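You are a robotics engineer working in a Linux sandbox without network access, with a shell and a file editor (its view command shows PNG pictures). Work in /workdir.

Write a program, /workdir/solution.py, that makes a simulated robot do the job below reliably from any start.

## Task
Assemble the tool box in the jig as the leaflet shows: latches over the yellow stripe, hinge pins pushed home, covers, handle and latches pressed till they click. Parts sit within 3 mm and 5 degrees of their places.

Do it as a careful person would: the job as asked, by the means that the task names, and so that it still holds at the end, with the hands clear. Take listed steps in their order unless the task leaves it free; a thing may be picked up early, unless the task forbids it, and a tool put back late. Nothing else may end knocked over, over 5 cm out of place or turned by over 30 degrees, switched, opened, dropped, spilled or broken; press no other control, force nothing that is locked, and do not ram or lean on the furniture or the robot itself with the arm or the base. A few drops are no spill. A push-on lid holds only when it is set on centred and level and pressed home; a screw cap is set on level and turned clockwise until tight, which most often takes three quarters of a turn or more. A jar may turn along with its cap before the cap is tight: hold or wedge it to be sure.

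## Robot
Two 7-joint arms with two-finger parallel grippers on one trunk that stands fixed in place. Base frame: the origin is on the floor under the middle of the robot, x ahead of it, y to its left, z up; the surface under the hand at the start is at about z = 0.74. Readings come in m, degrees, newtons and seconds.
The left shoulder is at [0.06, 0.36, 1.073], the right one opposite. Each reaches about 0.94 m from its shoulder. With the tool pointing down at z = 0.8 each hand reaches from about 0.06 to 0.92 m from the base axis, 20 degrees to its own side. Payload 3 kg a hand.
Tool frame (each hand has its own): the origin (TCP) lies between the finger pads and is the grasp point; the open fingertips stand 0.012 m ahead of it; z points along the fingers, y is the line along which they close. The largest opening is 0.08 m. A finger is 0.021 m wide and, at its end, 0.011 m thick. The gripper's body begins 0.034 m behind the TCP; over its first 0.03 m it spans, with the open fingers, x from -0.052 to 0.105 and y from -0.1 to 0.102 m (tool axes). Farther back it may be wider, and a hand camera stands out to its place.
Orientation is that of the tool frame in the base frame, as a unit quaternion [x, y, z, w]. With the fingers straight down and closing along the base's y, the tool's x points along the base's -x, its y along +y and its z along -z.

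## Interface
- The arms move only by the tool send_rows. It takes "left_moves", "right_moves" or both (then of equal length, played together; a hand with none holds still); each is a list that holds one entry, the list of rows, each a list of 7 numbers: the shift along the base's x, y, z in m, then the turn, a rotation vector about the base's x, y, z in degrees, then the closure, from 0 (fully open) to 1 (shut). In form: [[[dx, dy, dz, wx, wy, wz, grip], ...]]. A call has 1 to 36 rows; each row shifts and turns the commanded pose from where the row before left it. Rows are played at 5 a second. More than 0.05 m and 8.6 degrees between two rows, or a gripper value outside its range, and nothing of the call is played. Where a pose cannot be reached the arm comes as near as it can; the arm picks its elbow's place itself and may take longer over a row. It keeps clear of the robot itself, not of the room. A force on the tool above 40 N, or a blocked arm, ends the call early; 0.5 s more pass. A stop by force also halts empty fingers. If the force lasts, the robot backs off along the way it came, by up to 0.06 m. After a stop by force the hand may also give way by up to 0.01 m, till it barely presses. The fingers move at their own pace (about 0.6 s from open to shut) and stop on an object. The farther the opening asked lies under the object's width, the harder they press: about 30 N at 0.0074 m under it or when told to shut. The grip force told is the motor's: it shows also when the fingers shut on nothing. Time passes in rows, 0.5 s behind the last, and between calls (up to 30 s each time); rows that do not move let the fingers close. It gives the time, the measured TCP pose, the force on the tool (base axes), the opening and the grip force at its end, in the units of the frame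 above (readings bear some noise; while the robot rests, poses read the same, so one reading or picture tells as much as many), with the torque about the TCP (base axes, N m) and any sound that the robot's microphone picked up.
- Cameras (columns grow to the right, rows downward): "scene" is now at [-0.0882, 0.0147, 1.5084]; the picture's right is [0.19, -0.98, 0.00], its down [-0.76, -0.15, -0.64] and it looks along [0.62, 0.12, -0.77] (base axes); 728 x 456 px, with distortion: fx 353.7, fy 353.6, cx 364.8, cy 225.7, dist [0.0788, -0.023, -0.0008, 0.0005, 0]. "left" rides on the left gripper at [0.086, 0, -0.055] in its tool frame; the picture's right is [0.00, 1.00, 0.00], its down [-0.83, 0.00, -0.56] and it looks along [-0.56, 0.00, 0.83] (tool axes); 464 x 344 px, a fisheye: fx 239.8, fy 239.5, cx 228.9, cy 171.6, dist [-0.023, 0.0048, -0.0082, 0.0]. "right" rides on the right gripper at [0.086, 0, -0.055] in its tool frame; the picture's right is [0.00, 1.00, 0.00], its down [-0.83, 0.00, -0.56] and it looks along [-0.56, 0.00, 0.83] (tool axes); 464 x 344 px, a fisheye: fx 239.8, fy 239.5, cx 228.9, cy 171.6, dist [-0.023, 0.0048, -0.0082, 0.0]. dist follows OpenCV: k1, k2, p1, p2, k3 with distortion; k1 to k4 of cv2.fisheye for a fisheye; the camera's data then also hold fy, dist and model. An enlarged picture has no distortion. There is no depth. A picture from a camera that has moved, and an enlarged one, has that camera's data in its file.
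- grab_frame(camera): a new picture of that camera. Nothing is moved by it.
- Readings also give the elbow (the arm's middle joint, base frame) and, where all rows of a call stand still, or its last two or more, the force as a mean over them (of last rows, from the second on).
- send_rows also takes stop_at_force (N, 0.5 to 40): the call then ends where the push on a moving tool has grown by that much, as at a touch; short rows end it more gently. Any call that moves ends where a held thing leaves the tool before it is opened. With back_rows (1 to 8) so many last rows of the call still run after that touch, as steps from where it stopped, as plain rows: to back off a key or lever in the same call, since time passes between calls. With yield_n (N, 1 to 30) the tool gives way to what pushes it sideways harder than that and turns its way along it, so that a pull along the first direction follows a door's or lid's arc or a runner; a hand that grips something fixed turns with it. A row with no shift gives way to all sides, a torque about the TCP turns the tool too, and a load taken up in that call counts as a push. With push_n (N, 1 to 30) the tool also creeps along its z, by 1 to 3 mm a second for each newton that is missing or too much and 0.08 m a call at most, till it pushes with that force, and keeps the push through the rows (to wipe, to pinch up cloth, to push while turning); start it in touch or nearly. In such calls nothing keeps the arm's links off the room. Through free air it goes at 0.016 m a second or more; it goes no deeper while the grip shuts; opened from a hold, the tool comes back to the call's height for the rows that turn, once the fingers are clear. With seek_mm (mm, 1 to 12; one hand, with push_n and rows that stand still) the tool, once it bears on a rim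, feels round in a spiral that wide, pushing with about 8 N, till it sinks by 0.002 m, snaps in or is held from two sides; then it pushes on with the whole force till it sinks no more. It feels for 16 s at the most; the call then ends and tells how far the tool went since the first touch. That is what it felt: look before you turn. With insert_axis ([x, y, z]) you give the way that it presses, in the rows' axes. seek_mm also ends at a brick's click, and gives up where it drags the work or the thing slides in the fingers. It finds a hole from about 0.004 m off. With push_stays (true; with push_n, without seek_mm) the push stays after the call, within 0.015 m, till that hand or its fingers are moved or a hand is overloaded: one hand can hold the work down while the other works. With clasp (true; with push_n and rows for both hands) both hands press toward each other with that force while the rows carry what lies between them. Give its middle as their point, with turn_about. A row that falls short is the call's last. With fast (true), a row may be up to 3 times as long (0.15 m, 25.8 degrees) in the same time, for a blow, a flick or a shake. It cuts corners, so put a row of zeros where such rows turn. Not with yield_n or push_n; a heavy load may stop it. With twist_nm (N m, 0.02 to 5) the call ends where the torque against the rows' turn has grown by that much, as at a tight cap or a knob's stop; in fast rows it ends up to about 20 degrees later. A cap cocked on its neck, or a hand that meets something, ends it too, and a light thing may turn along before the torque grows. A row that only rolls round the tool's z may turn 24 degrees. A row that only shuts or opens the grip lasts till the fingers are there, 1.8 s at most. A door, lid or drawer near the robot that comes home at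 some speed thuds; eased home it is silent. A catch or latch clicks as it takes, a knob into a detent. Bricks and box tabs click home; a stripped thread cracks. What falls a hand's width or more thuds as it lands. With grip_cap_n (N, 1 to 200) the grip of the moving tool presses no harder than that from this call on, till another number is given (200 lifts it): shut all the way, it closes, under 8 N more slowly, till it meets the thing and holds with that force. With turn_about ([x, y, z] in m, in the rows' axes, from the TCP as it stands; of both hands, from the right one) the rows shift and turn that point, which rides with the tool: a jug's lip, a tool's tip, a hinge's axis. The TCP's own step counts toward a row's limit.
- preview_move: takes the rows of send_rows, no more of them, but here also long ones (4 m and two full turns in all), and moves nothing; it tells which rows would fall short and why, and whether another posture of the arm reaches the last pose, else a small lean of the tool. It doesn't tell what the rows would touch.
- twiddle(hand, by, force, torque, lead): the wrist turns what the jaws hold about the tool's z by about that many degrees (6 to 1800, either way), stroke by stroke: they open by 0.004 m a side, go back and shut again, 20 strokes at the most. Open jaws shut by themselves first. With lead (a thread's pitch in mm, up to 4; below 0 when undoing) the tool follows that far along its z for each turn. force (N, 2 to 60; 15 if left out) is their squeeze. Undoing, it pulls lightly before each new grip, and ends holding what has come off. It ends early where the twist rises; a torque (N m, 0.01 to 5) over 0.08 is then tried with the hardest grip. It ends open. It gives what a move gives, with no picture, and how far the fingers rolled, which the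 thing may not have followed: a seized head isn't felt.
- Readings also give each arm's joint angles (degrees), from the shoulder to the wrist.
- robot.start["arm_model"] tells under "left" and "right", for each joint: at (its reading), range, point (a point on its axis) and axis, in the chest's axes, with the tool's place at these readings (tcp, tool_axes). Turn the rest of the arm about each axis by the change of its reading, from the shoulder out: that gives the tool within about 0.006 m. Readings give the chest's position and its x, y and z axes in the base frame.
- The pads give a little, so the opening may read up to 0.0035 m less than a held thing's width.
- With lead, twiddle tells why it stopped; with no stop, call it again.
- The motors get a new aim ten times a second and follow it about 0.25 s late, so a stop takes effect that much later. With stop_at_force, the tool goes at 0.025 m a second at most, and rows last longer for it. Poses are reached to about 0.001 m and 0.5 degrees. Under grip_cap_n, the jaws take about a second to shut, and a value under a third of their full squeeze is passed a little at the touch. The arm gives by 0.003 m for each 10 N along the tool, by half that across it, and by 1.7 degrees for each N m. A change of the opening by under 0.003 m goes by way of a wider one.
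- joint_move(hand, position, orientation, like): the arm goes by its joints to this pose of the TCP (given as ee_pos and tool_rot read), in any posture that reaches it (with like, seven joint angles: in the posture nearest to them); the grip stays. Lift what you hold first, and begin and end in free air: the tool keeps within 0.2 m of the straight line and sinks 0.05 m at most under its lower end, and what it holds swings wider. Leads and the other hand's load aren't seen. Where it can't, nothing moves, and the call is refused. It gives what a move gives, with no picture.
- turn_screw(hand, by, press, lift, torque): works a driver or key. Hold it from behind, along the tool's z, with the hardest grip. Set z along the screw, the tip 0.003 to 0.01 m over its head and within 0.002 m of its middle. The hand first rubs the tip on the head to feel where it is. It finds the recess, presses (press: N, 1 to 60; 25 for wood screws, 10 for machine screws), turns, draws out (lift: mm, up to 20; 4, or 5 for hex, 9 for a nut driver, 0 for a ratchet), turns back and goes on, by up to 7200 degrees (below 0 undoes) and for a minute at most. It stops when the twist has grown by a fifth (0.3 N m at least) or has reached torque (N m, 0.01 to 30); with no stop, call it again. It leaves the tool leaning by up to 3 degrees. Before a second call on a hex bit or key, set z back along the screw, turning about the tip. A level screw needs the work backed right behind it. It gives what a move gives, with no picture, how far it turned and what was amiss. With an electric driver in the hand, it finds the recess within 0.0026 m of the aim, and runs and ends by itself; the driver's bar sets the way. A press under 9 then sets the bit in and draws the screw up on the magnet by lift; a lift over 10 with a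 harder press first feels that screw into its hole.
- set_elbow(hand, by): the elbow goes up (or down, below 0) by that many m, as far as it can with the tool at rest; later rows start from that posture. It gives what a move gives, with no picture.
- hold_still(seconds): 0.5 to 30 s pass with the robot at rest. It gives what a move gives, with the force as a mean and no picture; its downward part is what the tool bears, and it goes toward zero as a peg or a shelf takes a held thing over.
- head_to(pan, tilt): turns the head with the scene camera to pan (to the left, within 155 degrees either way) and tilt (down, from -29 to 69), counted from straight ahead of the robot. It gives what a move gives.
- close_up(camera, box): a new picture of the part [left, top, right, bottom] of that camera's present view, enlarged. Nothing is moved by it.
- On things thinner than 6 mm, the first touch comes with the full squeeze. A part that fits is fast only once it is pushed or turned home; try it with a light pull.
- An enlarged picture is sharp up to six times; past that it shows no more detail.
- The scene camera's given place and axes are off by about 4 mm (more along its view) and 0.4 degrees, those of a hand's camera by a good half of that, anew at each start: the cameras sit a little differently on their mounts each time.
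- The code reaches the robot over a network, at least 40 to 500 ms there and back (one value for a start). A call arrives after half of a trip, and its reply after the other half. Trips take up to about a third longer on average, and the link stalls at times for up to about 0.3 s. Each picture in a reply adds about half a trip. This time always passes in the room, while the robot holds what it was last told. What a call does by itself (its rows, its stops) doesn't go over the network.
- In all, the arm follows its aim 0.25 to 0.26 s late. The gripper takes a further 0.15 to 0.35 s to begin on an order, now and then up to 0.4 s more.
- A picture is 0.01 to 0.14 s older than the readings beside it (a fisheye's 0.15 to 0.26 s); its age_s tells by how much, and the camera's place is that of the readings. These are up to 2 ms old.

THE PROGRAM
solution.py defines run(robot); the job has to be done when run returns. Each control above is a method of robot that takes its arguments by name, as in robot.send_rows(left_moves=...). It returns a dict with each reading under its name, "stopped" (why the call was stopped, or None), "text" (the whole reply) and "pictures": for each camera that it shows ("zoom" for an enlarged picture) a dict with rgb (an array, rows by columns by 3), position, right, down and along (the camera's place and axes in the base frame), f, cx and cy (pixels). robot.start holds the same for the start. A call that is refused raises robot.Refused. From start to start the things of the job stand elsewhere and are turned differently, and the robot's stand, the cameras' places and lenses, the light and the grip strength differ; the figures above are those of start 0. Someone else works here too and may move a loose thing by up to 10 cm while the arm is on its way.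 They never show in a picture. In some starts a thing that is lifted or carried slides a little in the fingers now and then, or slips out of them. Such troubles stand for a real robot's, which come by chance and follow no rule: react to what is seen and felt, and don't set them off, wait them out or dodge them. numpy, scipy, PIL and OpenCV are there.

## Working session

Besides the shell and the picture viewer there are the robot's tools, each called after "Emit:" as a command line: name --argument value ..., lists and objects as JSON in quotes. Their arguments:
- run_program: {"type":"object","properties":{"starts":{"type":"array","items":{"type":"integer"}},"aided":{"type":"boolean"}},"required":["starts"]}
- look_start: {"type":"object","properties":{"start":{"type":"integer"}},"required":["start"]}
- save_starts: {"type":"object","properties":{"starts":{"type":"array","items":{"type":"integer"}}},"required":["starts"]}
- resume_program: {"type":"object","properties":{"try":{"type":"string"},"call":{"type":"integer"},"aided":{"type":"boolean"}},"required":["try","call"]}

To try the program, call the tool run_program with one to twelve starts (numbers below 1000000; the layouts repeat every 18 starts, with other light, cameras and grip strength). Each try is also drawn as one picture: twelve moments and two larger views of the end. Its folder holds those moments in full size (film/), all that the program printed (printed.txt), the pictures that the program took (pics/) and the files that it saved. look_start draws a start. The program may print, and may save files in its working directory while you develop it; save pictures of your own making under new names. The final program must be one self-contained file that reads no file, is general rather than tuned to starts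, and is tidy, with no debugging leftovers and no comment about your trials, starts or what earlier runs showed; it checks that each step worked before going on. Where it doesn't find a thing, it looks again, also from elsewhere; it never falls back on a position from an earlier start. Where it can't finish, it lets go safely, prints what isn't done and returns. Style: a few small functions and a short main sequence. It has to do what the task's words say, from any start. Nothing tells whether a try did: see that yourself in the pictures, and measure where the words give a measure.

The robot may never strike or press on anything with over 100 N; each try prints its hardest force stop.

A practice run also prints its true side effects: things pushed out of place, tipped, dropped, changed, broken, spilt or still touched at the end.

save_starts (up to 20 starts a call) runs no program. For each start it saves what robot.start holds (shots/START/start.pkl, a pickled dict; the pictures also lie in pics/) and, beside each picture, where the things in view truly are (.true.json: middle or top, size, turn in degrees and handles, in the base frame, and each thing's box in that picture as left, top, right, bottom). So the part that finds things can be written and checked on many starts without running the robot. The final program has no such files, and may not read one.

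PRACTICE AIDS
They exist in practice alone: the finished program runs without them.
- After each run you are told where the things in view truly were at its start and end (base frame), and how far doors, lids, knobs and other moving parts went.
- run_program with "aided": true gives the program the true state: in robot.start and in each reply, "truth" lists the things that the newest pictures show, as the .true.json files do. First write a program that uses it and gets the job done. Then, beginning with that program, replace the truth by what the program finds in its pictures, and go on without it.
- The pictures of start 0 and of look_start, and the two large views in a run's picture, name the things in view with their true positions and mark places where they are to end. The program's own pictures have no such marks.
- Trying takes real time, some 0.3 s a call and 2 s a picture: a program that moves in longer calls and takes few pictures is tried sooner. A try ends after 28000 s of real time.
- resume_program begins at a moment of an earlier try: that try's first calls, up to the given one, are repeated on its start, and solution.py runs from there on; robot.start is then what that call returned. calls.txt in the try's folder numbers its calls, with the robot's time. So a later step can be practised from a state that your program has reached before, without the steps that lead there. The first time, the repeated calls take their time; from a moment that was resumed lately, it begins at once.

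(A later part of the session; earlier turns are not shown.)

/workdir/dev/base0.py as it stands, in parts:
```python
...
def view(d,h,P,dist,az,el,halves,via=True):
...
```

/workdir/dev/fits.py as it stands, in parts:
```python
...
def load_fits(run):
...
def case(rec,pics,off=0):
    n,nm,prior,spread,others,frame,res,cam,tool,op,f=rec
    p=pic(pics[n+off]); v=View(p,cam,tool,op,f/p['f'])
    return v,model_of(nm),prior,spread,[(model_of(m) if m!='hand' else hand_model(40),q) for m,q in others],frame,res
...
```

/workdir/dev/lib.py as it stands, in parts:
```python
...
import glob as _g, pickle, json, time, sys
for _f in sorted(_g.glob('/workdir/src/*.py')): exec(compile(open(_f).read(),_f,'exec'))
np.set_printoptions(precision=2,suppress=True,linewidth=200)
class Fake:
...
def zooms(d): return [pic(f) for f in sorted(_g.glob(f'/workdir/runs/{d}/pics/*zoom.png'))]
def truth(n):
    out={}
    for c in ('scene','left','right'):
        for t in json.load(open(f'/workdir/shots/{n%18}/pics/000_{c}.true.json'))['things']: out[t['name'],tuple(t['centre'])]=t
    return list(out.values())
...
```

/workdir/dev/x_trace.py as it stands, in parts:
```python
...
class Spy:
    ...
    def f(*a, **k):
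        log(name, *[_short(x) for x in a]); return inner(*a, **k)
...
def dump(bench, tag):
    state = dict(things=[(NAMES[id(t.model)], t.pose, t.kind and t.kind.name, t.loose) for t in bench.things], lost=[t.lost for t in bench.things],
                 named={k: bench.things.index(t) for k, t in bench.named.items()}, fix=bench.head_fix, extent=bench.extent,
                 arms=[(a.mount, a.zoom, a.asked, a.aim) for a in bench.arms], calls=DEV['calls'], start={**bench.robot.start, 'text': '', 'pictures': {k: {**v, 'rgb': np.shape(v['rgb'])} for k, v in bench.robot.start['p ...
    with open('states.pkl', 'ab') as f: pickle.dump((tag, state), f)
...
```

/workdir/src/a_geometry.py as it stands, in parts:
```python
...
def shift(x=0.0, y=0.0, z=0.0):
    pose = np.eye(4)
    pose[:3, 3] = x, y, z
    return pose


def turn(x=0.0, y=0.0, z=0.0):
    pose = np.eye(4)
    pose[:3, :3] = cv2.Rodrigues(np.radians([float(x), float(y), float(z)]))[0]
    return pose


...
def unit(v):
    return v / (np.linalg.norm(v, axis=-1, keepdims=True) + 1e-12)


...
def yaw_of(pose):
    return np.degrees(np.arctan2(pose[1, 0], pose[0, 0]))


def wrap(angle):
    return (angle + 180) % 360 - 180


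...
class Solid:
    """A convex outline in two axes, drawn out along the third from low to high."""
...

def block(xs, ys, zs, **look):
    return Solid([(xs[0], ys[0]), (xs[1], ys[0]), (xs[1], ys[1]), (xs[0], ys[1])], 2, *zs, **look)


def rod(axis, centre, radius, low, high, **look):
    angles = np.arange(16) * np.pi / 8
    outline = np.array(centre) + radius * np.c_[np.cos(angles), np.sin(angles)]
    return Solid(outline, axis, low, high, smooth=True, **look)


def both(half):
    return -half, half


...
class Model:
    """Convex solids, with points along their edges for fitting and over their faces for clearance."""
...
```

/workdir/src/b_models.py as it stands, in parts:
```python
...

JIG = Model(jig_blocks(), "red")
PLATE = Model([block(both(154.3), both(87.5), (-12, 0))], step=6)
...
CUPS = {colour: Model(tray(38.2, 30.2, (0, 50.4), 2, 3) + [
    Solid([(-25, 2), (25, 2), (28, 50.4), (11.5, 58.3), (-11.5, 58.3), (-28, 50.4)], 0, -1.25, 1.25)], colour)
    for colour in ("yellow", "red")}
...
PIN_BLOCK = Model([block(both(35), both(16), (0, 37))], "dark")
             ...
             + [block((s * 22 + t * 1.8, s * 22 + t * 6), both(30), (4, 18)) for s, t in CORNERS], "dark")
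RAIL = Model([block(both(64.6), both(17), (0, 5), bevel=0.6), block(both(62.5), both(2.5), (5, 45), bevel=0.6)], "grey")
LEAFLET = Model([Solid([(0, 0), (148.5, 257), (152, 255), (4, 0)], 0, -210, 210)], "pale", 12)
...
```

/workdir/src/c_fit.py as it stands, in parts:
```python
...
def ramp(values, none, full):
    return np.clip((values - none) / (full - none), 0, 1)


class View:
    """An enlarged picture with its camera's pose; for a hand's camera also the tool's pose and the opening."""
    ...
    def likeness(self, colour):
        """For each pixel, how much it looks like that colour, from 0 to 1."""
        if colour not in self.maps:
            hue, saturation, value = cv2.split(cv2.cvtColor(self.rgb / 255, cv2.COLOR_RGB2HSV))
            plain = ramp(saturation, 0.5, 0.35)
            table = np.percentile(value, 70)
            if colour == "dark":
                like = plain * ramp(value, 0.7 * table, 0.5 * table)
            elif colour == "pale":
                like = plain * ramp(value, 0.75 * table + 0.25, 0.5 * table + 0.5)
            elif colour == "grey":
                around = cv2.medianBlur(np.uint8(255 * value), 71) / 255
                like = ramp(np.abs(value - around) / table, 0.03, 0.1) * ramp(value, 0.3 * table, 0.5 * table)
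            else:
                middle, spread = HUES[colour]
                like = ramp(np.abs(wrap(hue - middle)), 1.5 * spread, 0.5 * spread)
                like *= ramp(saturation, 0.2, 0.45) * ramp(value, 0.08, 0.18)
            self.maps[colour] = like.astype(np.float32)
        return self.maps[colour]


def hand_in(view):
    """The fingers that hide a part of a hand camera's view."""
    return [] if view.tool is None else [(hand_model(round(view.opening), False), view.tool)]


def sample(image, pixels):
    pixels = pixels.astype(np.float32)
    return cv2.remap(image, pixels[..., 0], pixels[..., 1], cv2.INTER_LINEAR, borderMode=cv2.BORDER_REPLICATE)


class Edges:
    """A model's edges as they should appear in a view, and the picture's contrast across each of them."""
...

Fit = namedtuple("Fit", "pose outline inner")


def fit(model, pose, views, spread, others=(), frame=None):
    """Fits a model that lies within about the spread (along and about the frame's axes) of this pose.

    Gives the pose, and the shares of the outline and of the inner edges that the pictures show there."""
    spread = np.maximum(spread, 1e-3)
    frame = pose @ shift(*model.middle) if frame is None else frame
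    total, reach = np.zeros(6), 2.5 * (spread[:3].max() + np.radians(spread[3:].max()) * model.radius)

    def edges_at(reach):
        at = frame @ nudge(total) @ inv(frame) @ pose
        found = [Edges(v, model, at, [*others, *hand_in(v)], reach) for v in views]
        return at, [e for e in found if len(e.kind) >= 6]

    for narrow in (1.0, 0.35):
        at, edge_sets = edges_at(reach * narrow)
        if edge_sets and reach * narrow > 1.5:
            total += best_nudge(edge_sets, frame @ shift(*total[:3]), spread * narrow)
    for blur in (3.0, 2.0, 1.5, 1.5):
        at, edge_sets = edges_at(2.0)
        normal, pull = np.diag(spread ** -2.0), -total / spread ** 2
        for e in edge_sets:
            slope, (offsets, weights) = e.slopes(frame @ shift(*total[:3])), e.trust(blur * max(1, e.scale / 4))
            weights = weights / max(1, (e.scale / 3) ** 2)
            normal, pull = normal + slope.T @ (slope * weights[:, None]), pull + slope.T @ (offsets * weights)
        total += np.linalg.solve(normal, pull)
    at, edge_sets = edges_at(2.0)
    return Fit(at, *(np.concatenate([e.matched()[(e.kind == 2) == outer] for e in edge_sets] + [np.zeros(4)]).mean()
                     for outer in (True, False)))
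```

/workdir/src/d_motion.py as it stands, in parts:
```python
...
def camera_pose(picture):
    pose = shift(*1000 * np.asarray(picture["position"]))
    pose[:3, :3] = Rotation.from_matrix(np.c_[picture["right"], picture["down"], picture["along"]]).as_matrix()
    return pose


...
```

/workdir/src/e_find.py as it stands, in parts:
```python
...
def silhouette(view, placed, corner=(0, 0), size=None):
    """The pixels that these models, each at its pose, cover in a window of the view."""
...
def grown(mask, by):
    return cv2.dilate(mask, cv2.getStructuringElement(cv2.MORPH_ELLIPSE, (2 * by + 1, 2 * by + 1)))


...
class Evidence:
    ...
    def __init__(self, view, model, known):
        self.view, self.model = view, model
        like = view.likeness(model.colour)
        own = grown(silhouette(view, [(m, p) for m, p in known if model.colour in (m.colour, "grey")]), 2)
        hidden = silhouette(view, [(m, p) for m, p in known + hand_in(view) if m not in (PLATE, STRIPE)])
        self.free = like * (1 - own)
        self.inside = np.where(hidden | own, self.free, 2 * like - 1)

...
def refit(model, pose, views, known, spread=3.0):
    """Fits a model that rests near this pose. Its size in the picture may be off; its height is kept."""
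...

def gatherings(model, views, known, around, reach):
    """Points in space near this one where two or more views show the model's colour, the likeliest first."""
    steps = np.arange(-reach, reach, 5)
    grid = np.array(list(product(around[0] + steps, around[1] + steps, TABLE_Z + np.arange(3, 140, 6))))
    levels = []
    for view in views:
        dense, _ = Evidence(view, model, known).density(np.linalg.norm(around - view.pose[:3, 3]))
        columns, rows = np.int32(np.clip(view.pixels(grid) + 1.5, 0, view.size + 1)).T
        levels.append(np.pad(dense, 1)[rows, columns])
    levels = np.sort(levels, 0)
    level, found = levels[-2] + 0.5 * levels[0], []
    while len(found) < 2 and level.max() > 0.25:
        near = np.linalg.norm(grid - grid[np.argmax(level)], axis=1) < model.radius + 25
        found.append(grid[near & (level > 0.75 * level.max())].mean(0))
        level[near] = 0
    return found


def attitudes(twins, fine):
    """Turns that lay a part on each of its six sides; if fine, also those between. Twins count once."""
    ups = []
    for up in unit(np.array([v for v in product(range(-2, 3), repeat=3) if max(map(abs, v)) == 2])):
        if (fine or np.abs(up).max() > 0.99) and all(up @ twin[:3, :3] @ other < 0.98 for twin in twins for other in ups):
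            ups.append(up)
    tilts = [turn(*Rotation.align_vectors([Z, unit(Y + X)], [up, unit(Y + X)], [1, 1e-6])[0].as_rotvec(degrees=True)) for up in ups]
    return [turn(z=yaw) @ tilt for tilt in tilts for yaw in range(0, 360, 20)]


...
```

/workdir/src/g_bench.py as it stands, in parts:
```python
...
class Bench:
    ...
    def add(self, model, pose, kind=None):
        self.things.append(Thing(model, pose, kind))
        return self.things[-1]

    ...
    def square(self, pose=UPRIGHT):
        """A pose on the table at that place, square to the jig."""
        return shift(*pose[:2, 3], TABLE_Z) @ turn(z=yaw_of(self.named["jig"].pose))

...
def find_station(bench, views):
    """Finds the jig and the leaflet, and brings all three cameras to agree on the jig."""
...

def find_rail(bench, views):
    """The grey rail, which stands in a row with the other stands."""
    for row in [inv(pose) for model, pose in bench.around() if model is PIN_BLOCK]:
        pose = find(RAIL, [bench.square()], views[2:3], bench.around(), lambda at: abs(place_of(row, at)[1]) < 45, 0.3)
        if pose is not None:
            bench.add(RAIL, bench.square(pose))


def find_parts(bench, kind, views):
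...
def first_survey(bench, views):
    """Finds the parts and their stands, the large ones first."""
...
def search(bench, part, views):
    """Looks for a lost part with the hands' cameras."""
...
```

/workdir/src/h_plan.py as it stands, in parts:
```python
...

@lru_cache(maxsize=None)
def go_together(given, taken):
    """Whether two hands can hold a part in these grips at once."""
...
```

```bash
cd /workdir; cut -c1-260 runs/022_start9/log.txt | grep -v "^left\|^right\|^chest\|^head"
```

```text
 76  136.1    ! right stopped in row 5 (right hand): TOUCH [] at [ 545.1 -161.5  766. ] F [0.9, -0.1, 0.6] w 0.0
 76  136.1 touch [ 545.1 -161.5  766. ] [ 544. -162.  766.] [ 0.9 -0.1  0.6]
 77  137.9 pushed [ 545.  -161.5  765.9] [ 544. -162.  766.] [-1.6 -1.1  1.9] ht_joint angles: [21.5, 29.8, 0.6, 130.5, -0.8, 19.7, 23.1]
 78  141.1 dragged [ 495.2 -161.6  765.9] [ 495.  -161.5  765.9] [ 1.2 -1.1  6.3]
 79  142.3 up [ 495.7 -161.5  788.8] [ 495.2 -161.6  790.9]
 83  148.6    ! right stopped in row 5 (right hand): TOUCH [] at [ 550.1 -262.1  776.5] F [-1.2, -0.6, 0.5] w 0.0
 83  148.6 touch [ 550.1 -262.1  776.5] [ 551.  -262.   776.6] [-1.2 -0.6  0.5]
 84  150.4 pushed [ 550.1 -262.   776.4] [ 551.  -262.   776.5] [-0.4 -0.1  3.7] ght_joint angles: [9.7, 35.8, 0.1, 112.1, 5.4, 61.8, 5.8]
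 85  153.6 dragged [ 501.2 -261.9  776.5] [ 500.1 -262.   776.4] [-0.2  0.   5.2]
 86  154.8 up [ 500.3 -262.   801.8] [ 501.2 -261.9  801.5]
 86  154.8 [516.9 -86.9 746.8] -6.476237802211496 [518.9 -69.9 743.7] [516.2 -93.7 753.6]
 86  154.8 [477.1   4.1 746.8] -10.826586858745458 [480.3  20.9 743.7] [475.8  -2.7 753.6]
 90  161.9    ! right stopped in row 5 (right hand): TOUCH [] at [520.6 -93.2 769. ] F [0.6, -0.1, 0.1] w 0.0
 90  161.9 touch [520.6 -93.2 769. ] [521.3 -93.4 768.9] [ 0.6 -0.1  0.1]
 91  163.7 pushed [520.3 -93.1 768.8] [521.3 -93.4 769. ] [ 0.3 -0.6  3.4] _joint angles: [25.0, 37.2, 2.1, 111.1, 12.0, 54.8, 18.1]
 92  166.5 dragged [ 549.7 -122.3  768.7] [ 550.3 -123.1  768.8] [-0.7  2.8  7.7]
 93  167.7 up [ 548.6 -123.7  791.5] [ 549.7 -122.3  793.7]
 97  174.4    ! right stopped in row 4 (right hand): TOUCH [] at [471.7  -1.7 771.5] F [-0.2, -0.3, 0.7] w 0.0
 97  174.4 touch [471.7  -1.7 771.5] [470.8  -2.4 768.9] [-0.2 -0.3  0.7]
 98  176.3 pushed [471.9  -1.4 771.4] [470.8  -2.4 771.5] [ 0.4 -0.3  3.4] int angles: [46.0, 31.6, -8.3, 126.7, -78.6, 11.6, 116.1]
 99  178.3 dragged [458.3 -20.6 769.8] [456.9 -21.4 771.4] [2.3 2.6 4.7]
100  179.5 up [458.4 -22.4 792.5] [458.3 -20.6 794.8]
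```

```bash
cd /workdir && cp -r src /tmp/src_ctx5
python - <<'E'
import re
def sub(f,a,b,n=1):
    s=open(f).read(); assert s.count(a)>=1,(f,a); open(f,'w').write(s.replace(a,b) if n==0 else s.replace(a,b,n))
A,B,C,D,E_,F,G,H,I,J=['src/'+x for x in 'a_geometry.py b_models.py c_fit.py d_motion.py e_find.py f_kinds.py g_bench.py h_plan.py i_work.py j_main.py'.split()]
sub(A,'''def block(xs, ys, zs, **look):''','''DIRECTIONS = unit(np.array([v for v in product(range(-2, 3), repeat=3) if max(map(abs, v)) == 2]))


class Ball:
    """A sphere, as points on it and the planes that touch it there."""

    def __init__(self, centre, radius):
        self.corners, self.edges = centre + radius * DIRECTIONS, []
        self.normals, self.offsets = DIRECTIONS, DIRECTIONS @ centre + radius


def block(xs, ys, zs, **look):''')
s=open(B).read()
a=s.index('@lru_cache(maxsize=None)\ndef hand_model'); b=s.index('JIG = Model')
s=s[:a]+'''PALM = Solid([(-20, -34), (20, -34), (32, -75), (32, -125), (-32, -125), (-32, -75)], 1, -103, 103)


@lru_cache(maxsize=None)
def hand_model(opening):
    """The room that a hand takes up."""
    fingers = [block(both(half), (s * opening / 2, s * (opening / 2 + thick)), zs)
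               for s in SIDES for half, thick, zs in ((10.5, 11, (-4, 12)), (11.7, 21, (-34, -4)))]
    camera = Solid([(98, -46), (114, -69), (90, -86), (28, -110), (28, -92), (74, -62)], 1, -18, 18)
    back = Solid([(-20, -40), (-52, -40), (-64, -54), (-64, -90), (-20, -90)], 1, -22, 22)
    bulges = [Ball((0, s * 51, -76.3), 53) for s in SIDES]
    return Model([*fingers, *bulges, PALM, camera, back, rod(2, (0, 0), 55, -290, -125)], step=5)


@lru_cache(maxsize=None)
def hand_as_seen(opening):
    """What a hand hides from the cameras."""
    finger = [[(0, 12), (11, 12), (12.5, -6), (0, -6)], [(6, -6), (12.5, -6), (26, -34), (26, -40), (6, -40)]]
    return Model([PALM] + [Solid((np.array(piece) + (opening / 2, 0)) * (s, 1), 0, -10.5, 10.5)
                           for s in SIDES for piece in finger], step=50)


'''+s[b:]
s=s.replace('block(both(62.5), both(2.5), (5, 45), bevel=0.6)], "grey")','block(both(62.5), both(2.5), (5, 45), bevel=0.6)])')
open(B,'w').write(s)
sub(C,'hand_model(round(view.opening), False)','hand_as_seen(round(view.opening))')
sub(C,'''            elif colour == "grey":
                around = cv2.medianBlur(np.uint8(255 * value), 71) / 255
                like = ramp(np.abs(value - around) / table, 0.03, 0.1) * ramp(value, 0.3 * table, 0.5 * table)
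''','')
sub(E_,'if model.colour in (m.colour, "grey")]','if m.colour == model.colour]')
sub(E_,'''    for up in unit(np.array([v for v in product(range(-2, 3), repeat=3) if max(map(abs, v)) == 2])):''','''    for up in DIRECTIONS:''')
sub(C,'''Fit = namedtuple("Fit", "pose outline inner")
''','''def shown(edge_sets, outer):
    """The share of the outer or inner edges that the pictures show, and that share in their worst direction."""
    chosen = [(e.kind == 2) == outer for e in edge_sets]
    matched = np.concatenate([e.matched()[keep] for e, keep in zip(edge_sets, chosen)] + [np.zeros(4)])
    whole, part = np.eye(3) * 1e-6, np.eye(3) * 1e-6
    for e, keep in zip(edge_sets, chosen):
        normals = e.normals[keep] @ e.view.pose[:3, :2].T
        whole, part = whole + normals.T @ normals, part + normals.T @ (normals * e.matched()[keep, None])
    return matched.mean(), np.linalg.eigvals(np.linalg.solve(whole, part)).real.min()


Fit = namedtuple("Fit", "pose outline inner weakest")
''')
sub(C,'''    return Fit(at, *(np.concatenate([e.matched()[(e.kind == 2) == outer] for e in edge_sets] + [np.zeros(4)]).mean()
                     for outer in (True, False)))''','''    return Fit(at, shown(edge_sets, True)[0], shown(edge_sets, False)[0], shown(edge_sets, True)[1])''')
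E
cat > /tmp/q.py <<'E'
import sys; sys.argv=sys.argv[:1]
exec(open('/workdir/dev/fits.py').read().split("if __name__")[0])
import collections
out=collections.defaultdict(list)
for run in ('019_start0','019_start6','019_start9','019_start3','018_start4','018_start7'):
    recs,pics,_=load_fits(run); seen=set()
    for r in recs[::-1]:
        if (r[0],r[1]) in seen or r[1] in('JIG','RAIL'): continue
        seen.add((r[0],r[1]))
        v,m,prior,sp,oth,fr,res=case(r,pics)
        oth=[(hand_as_seen(40) if len(o.solids)==9 and o.colour is None else o,p) for o,p in oth]
        e=Edges(v,m,res,oth+hand_in(v),2.0)
        if len(e.kind)<6: continue
        o,w=shown([e],True)
        kind={3.0:'insp',1.5:'load' if sp[1]<1 else 'ver',0.5:'par'}.get(float(sp[0]),'o')
        out[r[1],kind].append((o,w,run[2:3]+run[-1],r[0],(e.kind==2).sum()))
for k in sorted(out):
    L=sorted(out[k],key=lambda t:t[1]); print(k,len(L),'med %.2f %.2f'%tuple(np.median([t[:2] for t in L],0)),' '.join('%.2f/%.2f(%s:%d n%d)'%t for t in L[:6] if t[1]<0.5))
E
python /tmp/q.py
```

```text
('BODY', 'insp') 5 med 0.73 0.59 0.15/0.06(87:26 n165)
('BODY', 'load') 4 med 0.81 0.78 
('BODY', 'par') 38 med 0.70 0.60 0.60/0.00(99:121 n16) 0.84/0.00(99:102 n75) 0.55/0.00(84:85 n7) 0.55/0.37(96:161 n99) 0.64/0.46(96:157 n96) 0.53/0.49(90:182 n45)
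('BODY', 'ver') 4 med 0.83 0.79 
('COVER', 'insp') 10 med 0.86 0.92 
('COVER', 'load') 4 med 0.92 0.96 
('COVER', 'ver') 4 med 0.93 0.95 
('DIVIDER', 'insp') 9 med 0.87 0.95 0.66/0.14(96:135 n54)
('DIVIDER', 'load') 16 med 0.74 0.79 
('DIVIDER', 'o') 1 med 0.44 0.00 0.44/0.00(96:190 n35)
('DIVIDER', 'ver') 6 med 0.85 0.90 
('HANDLE', 'insp') 8 med 0.63 0.57 0.63/0.49(99:192 n119) 0.63/0.49(84:42 n119)
('HANDLE', 'load') 5 med 0.73 0.73 
('HANDLE', 'ver') 2 med 0.69 0.70 
('HOLDER', 'insp') 12 med 0.94 1.00 0.23/0.00(93:100 n76)
('HOLDER', 'load') 4 med 0.93 1.00 
('HOLDER', 'ver') 4 med 0.93 1.00 
('LATCH', 'insp') 12 med 0.93 0.95 
('LATCH', 'load') 15 med 0.92 0.95 
('LATCH', 'o') 2 med 0.94 0.91 
('LATCH', 'ver') 3 med 0.95 0.99 
('LID', 'insp') 4 med 0.86 0.78 
('LID', 'load') 5 med 0.77 0.64 
('LID', 'par') 13 med 0.79 0.80 0.77/0.00(90:452 n18) 0.50/0.00(96:665 n8)
('LID', 'ver') 4 med 0.90 0.84 
('PIN', 'insp') 13 med 0.80 0.79 0.27/0.05(93:100 n11)
('PIN', 'load') 5 med 0.81 0.87 
('PIN', 'ver') 5 med 0.87 1.00 
('red', 'insp') 9 med 0.93 0.97 
('red', 'load') 8 med 0.87 0.89 
('red', 'ver') 6 med 0.92 1.00 
('yellow', 'insp') 7 med 0.93 0.97 
('yellow', 'load') 6 med 0.89 0.91 
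('yellow', 'ver') 6 med 0.91 1.00 
```

```bash
cd /workdir && cat > /tmp/ed.py <<'E'
import re
def sub(f,a,b,n=1):
    s=open(f).read(); assert s.count(a)>=1,(f,a); open(f,'w').write(s.replace(a,b) if n==0 else s.replace(a,b,n))
def func(f,name,new):
    """replace top-level def/class name with new text"""
    s=open(f).read(); m=re.search(r'^(@[^\n]*\n)?(def|class) %s\b.*?(?=^\S|\Z)'%name,s,re.S|re.M)
    m=re.search(r'^(?:@[^\n]*\n)?(?:def|class) %s\b[^\n]*\n(?:(?:[ \t][^\n]*)?\n)*'%name,s,re.M); assert m,(f,name)
    tail='\n\n' if m.end()<len(s) else ''
    open(f,'w').write(s[:m.start()]+(new.strip('\n')+'\n'+tail if new else '')+s[m.end():])
A,B,C,D,E_,F,G,H,I,J=['/workdir/src/'+x for x in 'a_geometry.py b_models.py c_fit.py d_motion.py e_find.py f_kinds.py g_bench.py h_plan.py i_work.py j_main.py'.split()]
E
cp /tmp/ed.py dev/ed.py; python - <<'E'
exec(open('/workdir/dev/ed.py').read())
func(C,'shown','''
def shown(edge_sets, outer):
    """The share of the outer or the inner edges that the pictures show; less if those of one direction are missing."""
    matched, whole, found = [np.zeros(4)], 1e-6 * np.eye(3), 1e-6 * np.eye(3)
    for e in edge_sets:
        chosen = (e.kind == 2) == outer
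        normals = e.normals[chosen] @ e.view.pose[:3, :2].T
        matched.append(e.matched()[chosen])
        whole, found = whole + normals.T @ normals, found + normals.T @ (normals * matched[-1][:, None])
    weakest = np.linalg.eigvals(np.linalg.solve(whole, found)).real.min() if outer else 1
    return min(np.concatenate(matched).mean(), weakest + 0.2)
''')
sub(C,'"pose outline inner weakest"','"pose outline inner"')
sub(C,'shown(edge_sets, True)[0], shown(edge_sets, False)[0], shown(edge_sets, True)[1])','shown(edge_sets, True), shown(edge_sets, False))')
sub(E_,'''def gatherings(''','''def scan(model, pose, view, known, moves):
    """For a thing with no colour of its own: the pose, of those so moved, that lays its edges on most contrast."""
    edges, seen = Edges(view, model, pose, [], 2), 1 - grown(silhouette(view, known), 2)
    pixels = view.pixels(edges.points + moves[:, None])
    jump = np.linalg.norm(sample(view.rgb, pixels + edges.normals) - sample(view.rgb, pixels - edges.normals), axis=2)
    scores = np.where(sample(seen, pixels), jump / (jump + 20), 0.25) @ np.sqrt(edges.weights)
    return shift(*moves[np.argmax(scores)]) @ pose


def gatherings(''')
func(G,'find_rail','''
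def find_rail(bench, views):
    """The grey rail, which stands in a row with the other stands."""
    for row in [pose for model, pose in bench.around() if model is PIN_BLOCK]:
        moves = np.array(list(product(range(-330, 331, 3), range(-50, 51), [0]))) @ row[:3, :3].T
        pose = scan(RAIL, row, views[2], bench.around(), moves)
        bench.add(RAIL, bench.square(refit(RAIL, pose, views, bench.around(), 2).pose))
''')
E
cat > dev/t.py <<'E'
"""t.py run ... : offline head survey"""
exec(open('/workdir/dev/lib.py').read())
ims=[]; out={}
names={id(v):k for k,v in globals().items() if isinstance(v,Model)}; names.update({id(v):k for k,v in CUPS.items()})
for run in sys.argv[1:]:
    s=int(run.split('start')[1]); T=truth(s); d=[t for t in T if t['name']=='divider']
    Js=(round((d[0]['centre'][0]*1000+177-15)/50)*50+15,round((np.mean([t['centre'][1] for t in d])*1000-165)/50)*50)
    z=[p for p in zooms(run) if p['rgb'].shape[1]==728]; V=[View(p,camera_pose(p)) for p in z][:4]; v=V[0]
    t=time.time(); b=Bench(Fake(s%18))
    def calibrate(b):
        for th in b.things[:3]: th.pose=shift(*Js,752)@turn(z=-90)
    find_station(b,V); first_survey(b,V)
    line=''
    out[s]=[(names[id(th.model)],th.pose,th.kind and th.kind.name) for th in b.things]
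    for th in b.things[3:]:
        name=th.kind.name.split()[-1] if th.kind else names[id(th.model)]; c=th.middle; p=th.pose
        tt=[x for x in T if name in x['name'].split()[-1]]
        if th.lost: e='LOST'
        elif tt:
            x=min(tt,key=lambda x:np.linalg.norm(np.array(x['centre'][:2])*1000-c[:2])); e=(np.linalg.norm(np.array(x['centre'][:2])*1000-c[:2]),wrap((yaw_of(p)-x['yaw'])*(1 if name in('body','lid','latch') else 2)))
            if name=='pin' and e[0]<4 or e[0]<3 and abs(e[1])<7: continue
            e='%d,%d'%e
        else: e='%d,%d'%(*(p[:2,3]-Js),)
        line+=' %s[%s]'%(name[:5],e)
    print(run,round(time.time()-t),line,flush=True)
    pickle.dump(out[s],open('/workdir/dev/bench%d.pkl'%(s%18),'wb'))
E
(python dev/t.py 009_start{0,1,2,3,4,5,6,7,8} > /tmp/t1.txt 2>&1 & python dev/t.py 013_start13 019_start{0,3,6,9} 018_start{4,7} 016_start5 011_start9 > /tmp/t2.txt 2>&1; wait); cat /tmp/t1.txt /tmp/t2.txt
```

```text
009_start0 33  LEAFL[193,-15] handl[-199,-205] RACK[-177,164] PIN_B[-184,60] RAIL[-207,-84]
009_start1 30  LEAFL[199,-12] handl[-105,-107] RACK[-176,165] PIN_B[-184,60] RAIL[-208,-84]
009_start2 30  LEAFL[134,12] handl[-149,-50] RACK[-176,165] PIN_B[-184,59] RAIL[-211,-84]
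009_start3 31  LEAFL[169,48] lid[3,0] handl[-251,27] RACK[-176,164] PIN_B[-183,59] RAIL[-207,-85]
009_start4 28  LEAFL[205,-8] handl[-125,-90] RACK[-176,165] PIN_B[-183,59] RAIL[-207,-85]
009_start5 25  LEAFL[178,-84] handl[-145,-109] RACK[-176,165] PIN_B[-184,60] RAIL[-212,-83]
009_start6 27  LEAFL[200,11] handl[115,-205] RACK[-176,165] PIN_B[-183,60] RAIL[-208,-84] latch[5,0]
009_start7 26  LEAFL[204,-32] handl[-151,-92] RACK[-176,165] PIN_B[-184,60] RAIL[-212,-86]
009_start8 26  LEAFL[179,-71] handl[-116,38] RACK[-176,165] PIN_B[-184,60] RAIL[-208,-85] latch[5,-6]
013_start13 32  LEAFL[229,31] handl[-160,-106] RACK[-178,164] PIN_B[-185,60] RAIL[-210,-84]
019_start0 32  LEAFL[194,-14] handl[-199,-205] RACK[-178,164] PIN_B[-184,60] RAIL[-206,-84]
019_start3 30  LEAFL[169,47] lid[3,0] handl[-251,27] RACK[-176,164] PIN_B[-183,59] RAIL[-207,-85]
019_start6 29  LEAFL[200,11] handl[115,-205] RACK[-176,165] PIN_B[-183,60] RAIL[-208,-84] latch[5,0]
019_start9 27  LEAFL[149,5] handl[-120,-60] RACK[-177,165] PIN_B[-184,60] RAIL[-208,-91]
018_start4 25  LEAFL[205,-7] handl[-125,-90] RACK[-175,165] PIN_B[-183,59] RAIL[-207,-85]
018_start7 27  LEAFL[204,-32] handl[-151,-92] RACK[-177,164] PIN_B[-184,60] RAIL[-212,-86]
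016_start5 26  LEAFL[178,-84] handl[-145,-109] RACK[-176,165] PIN_B[-184,60] RAIL[-208,-84]
011_start9 25  LEAFL[150,5] handl[-120,-60] RACK[-177,165] PIN_B[-184,60] RAIL[-208,-92]
```

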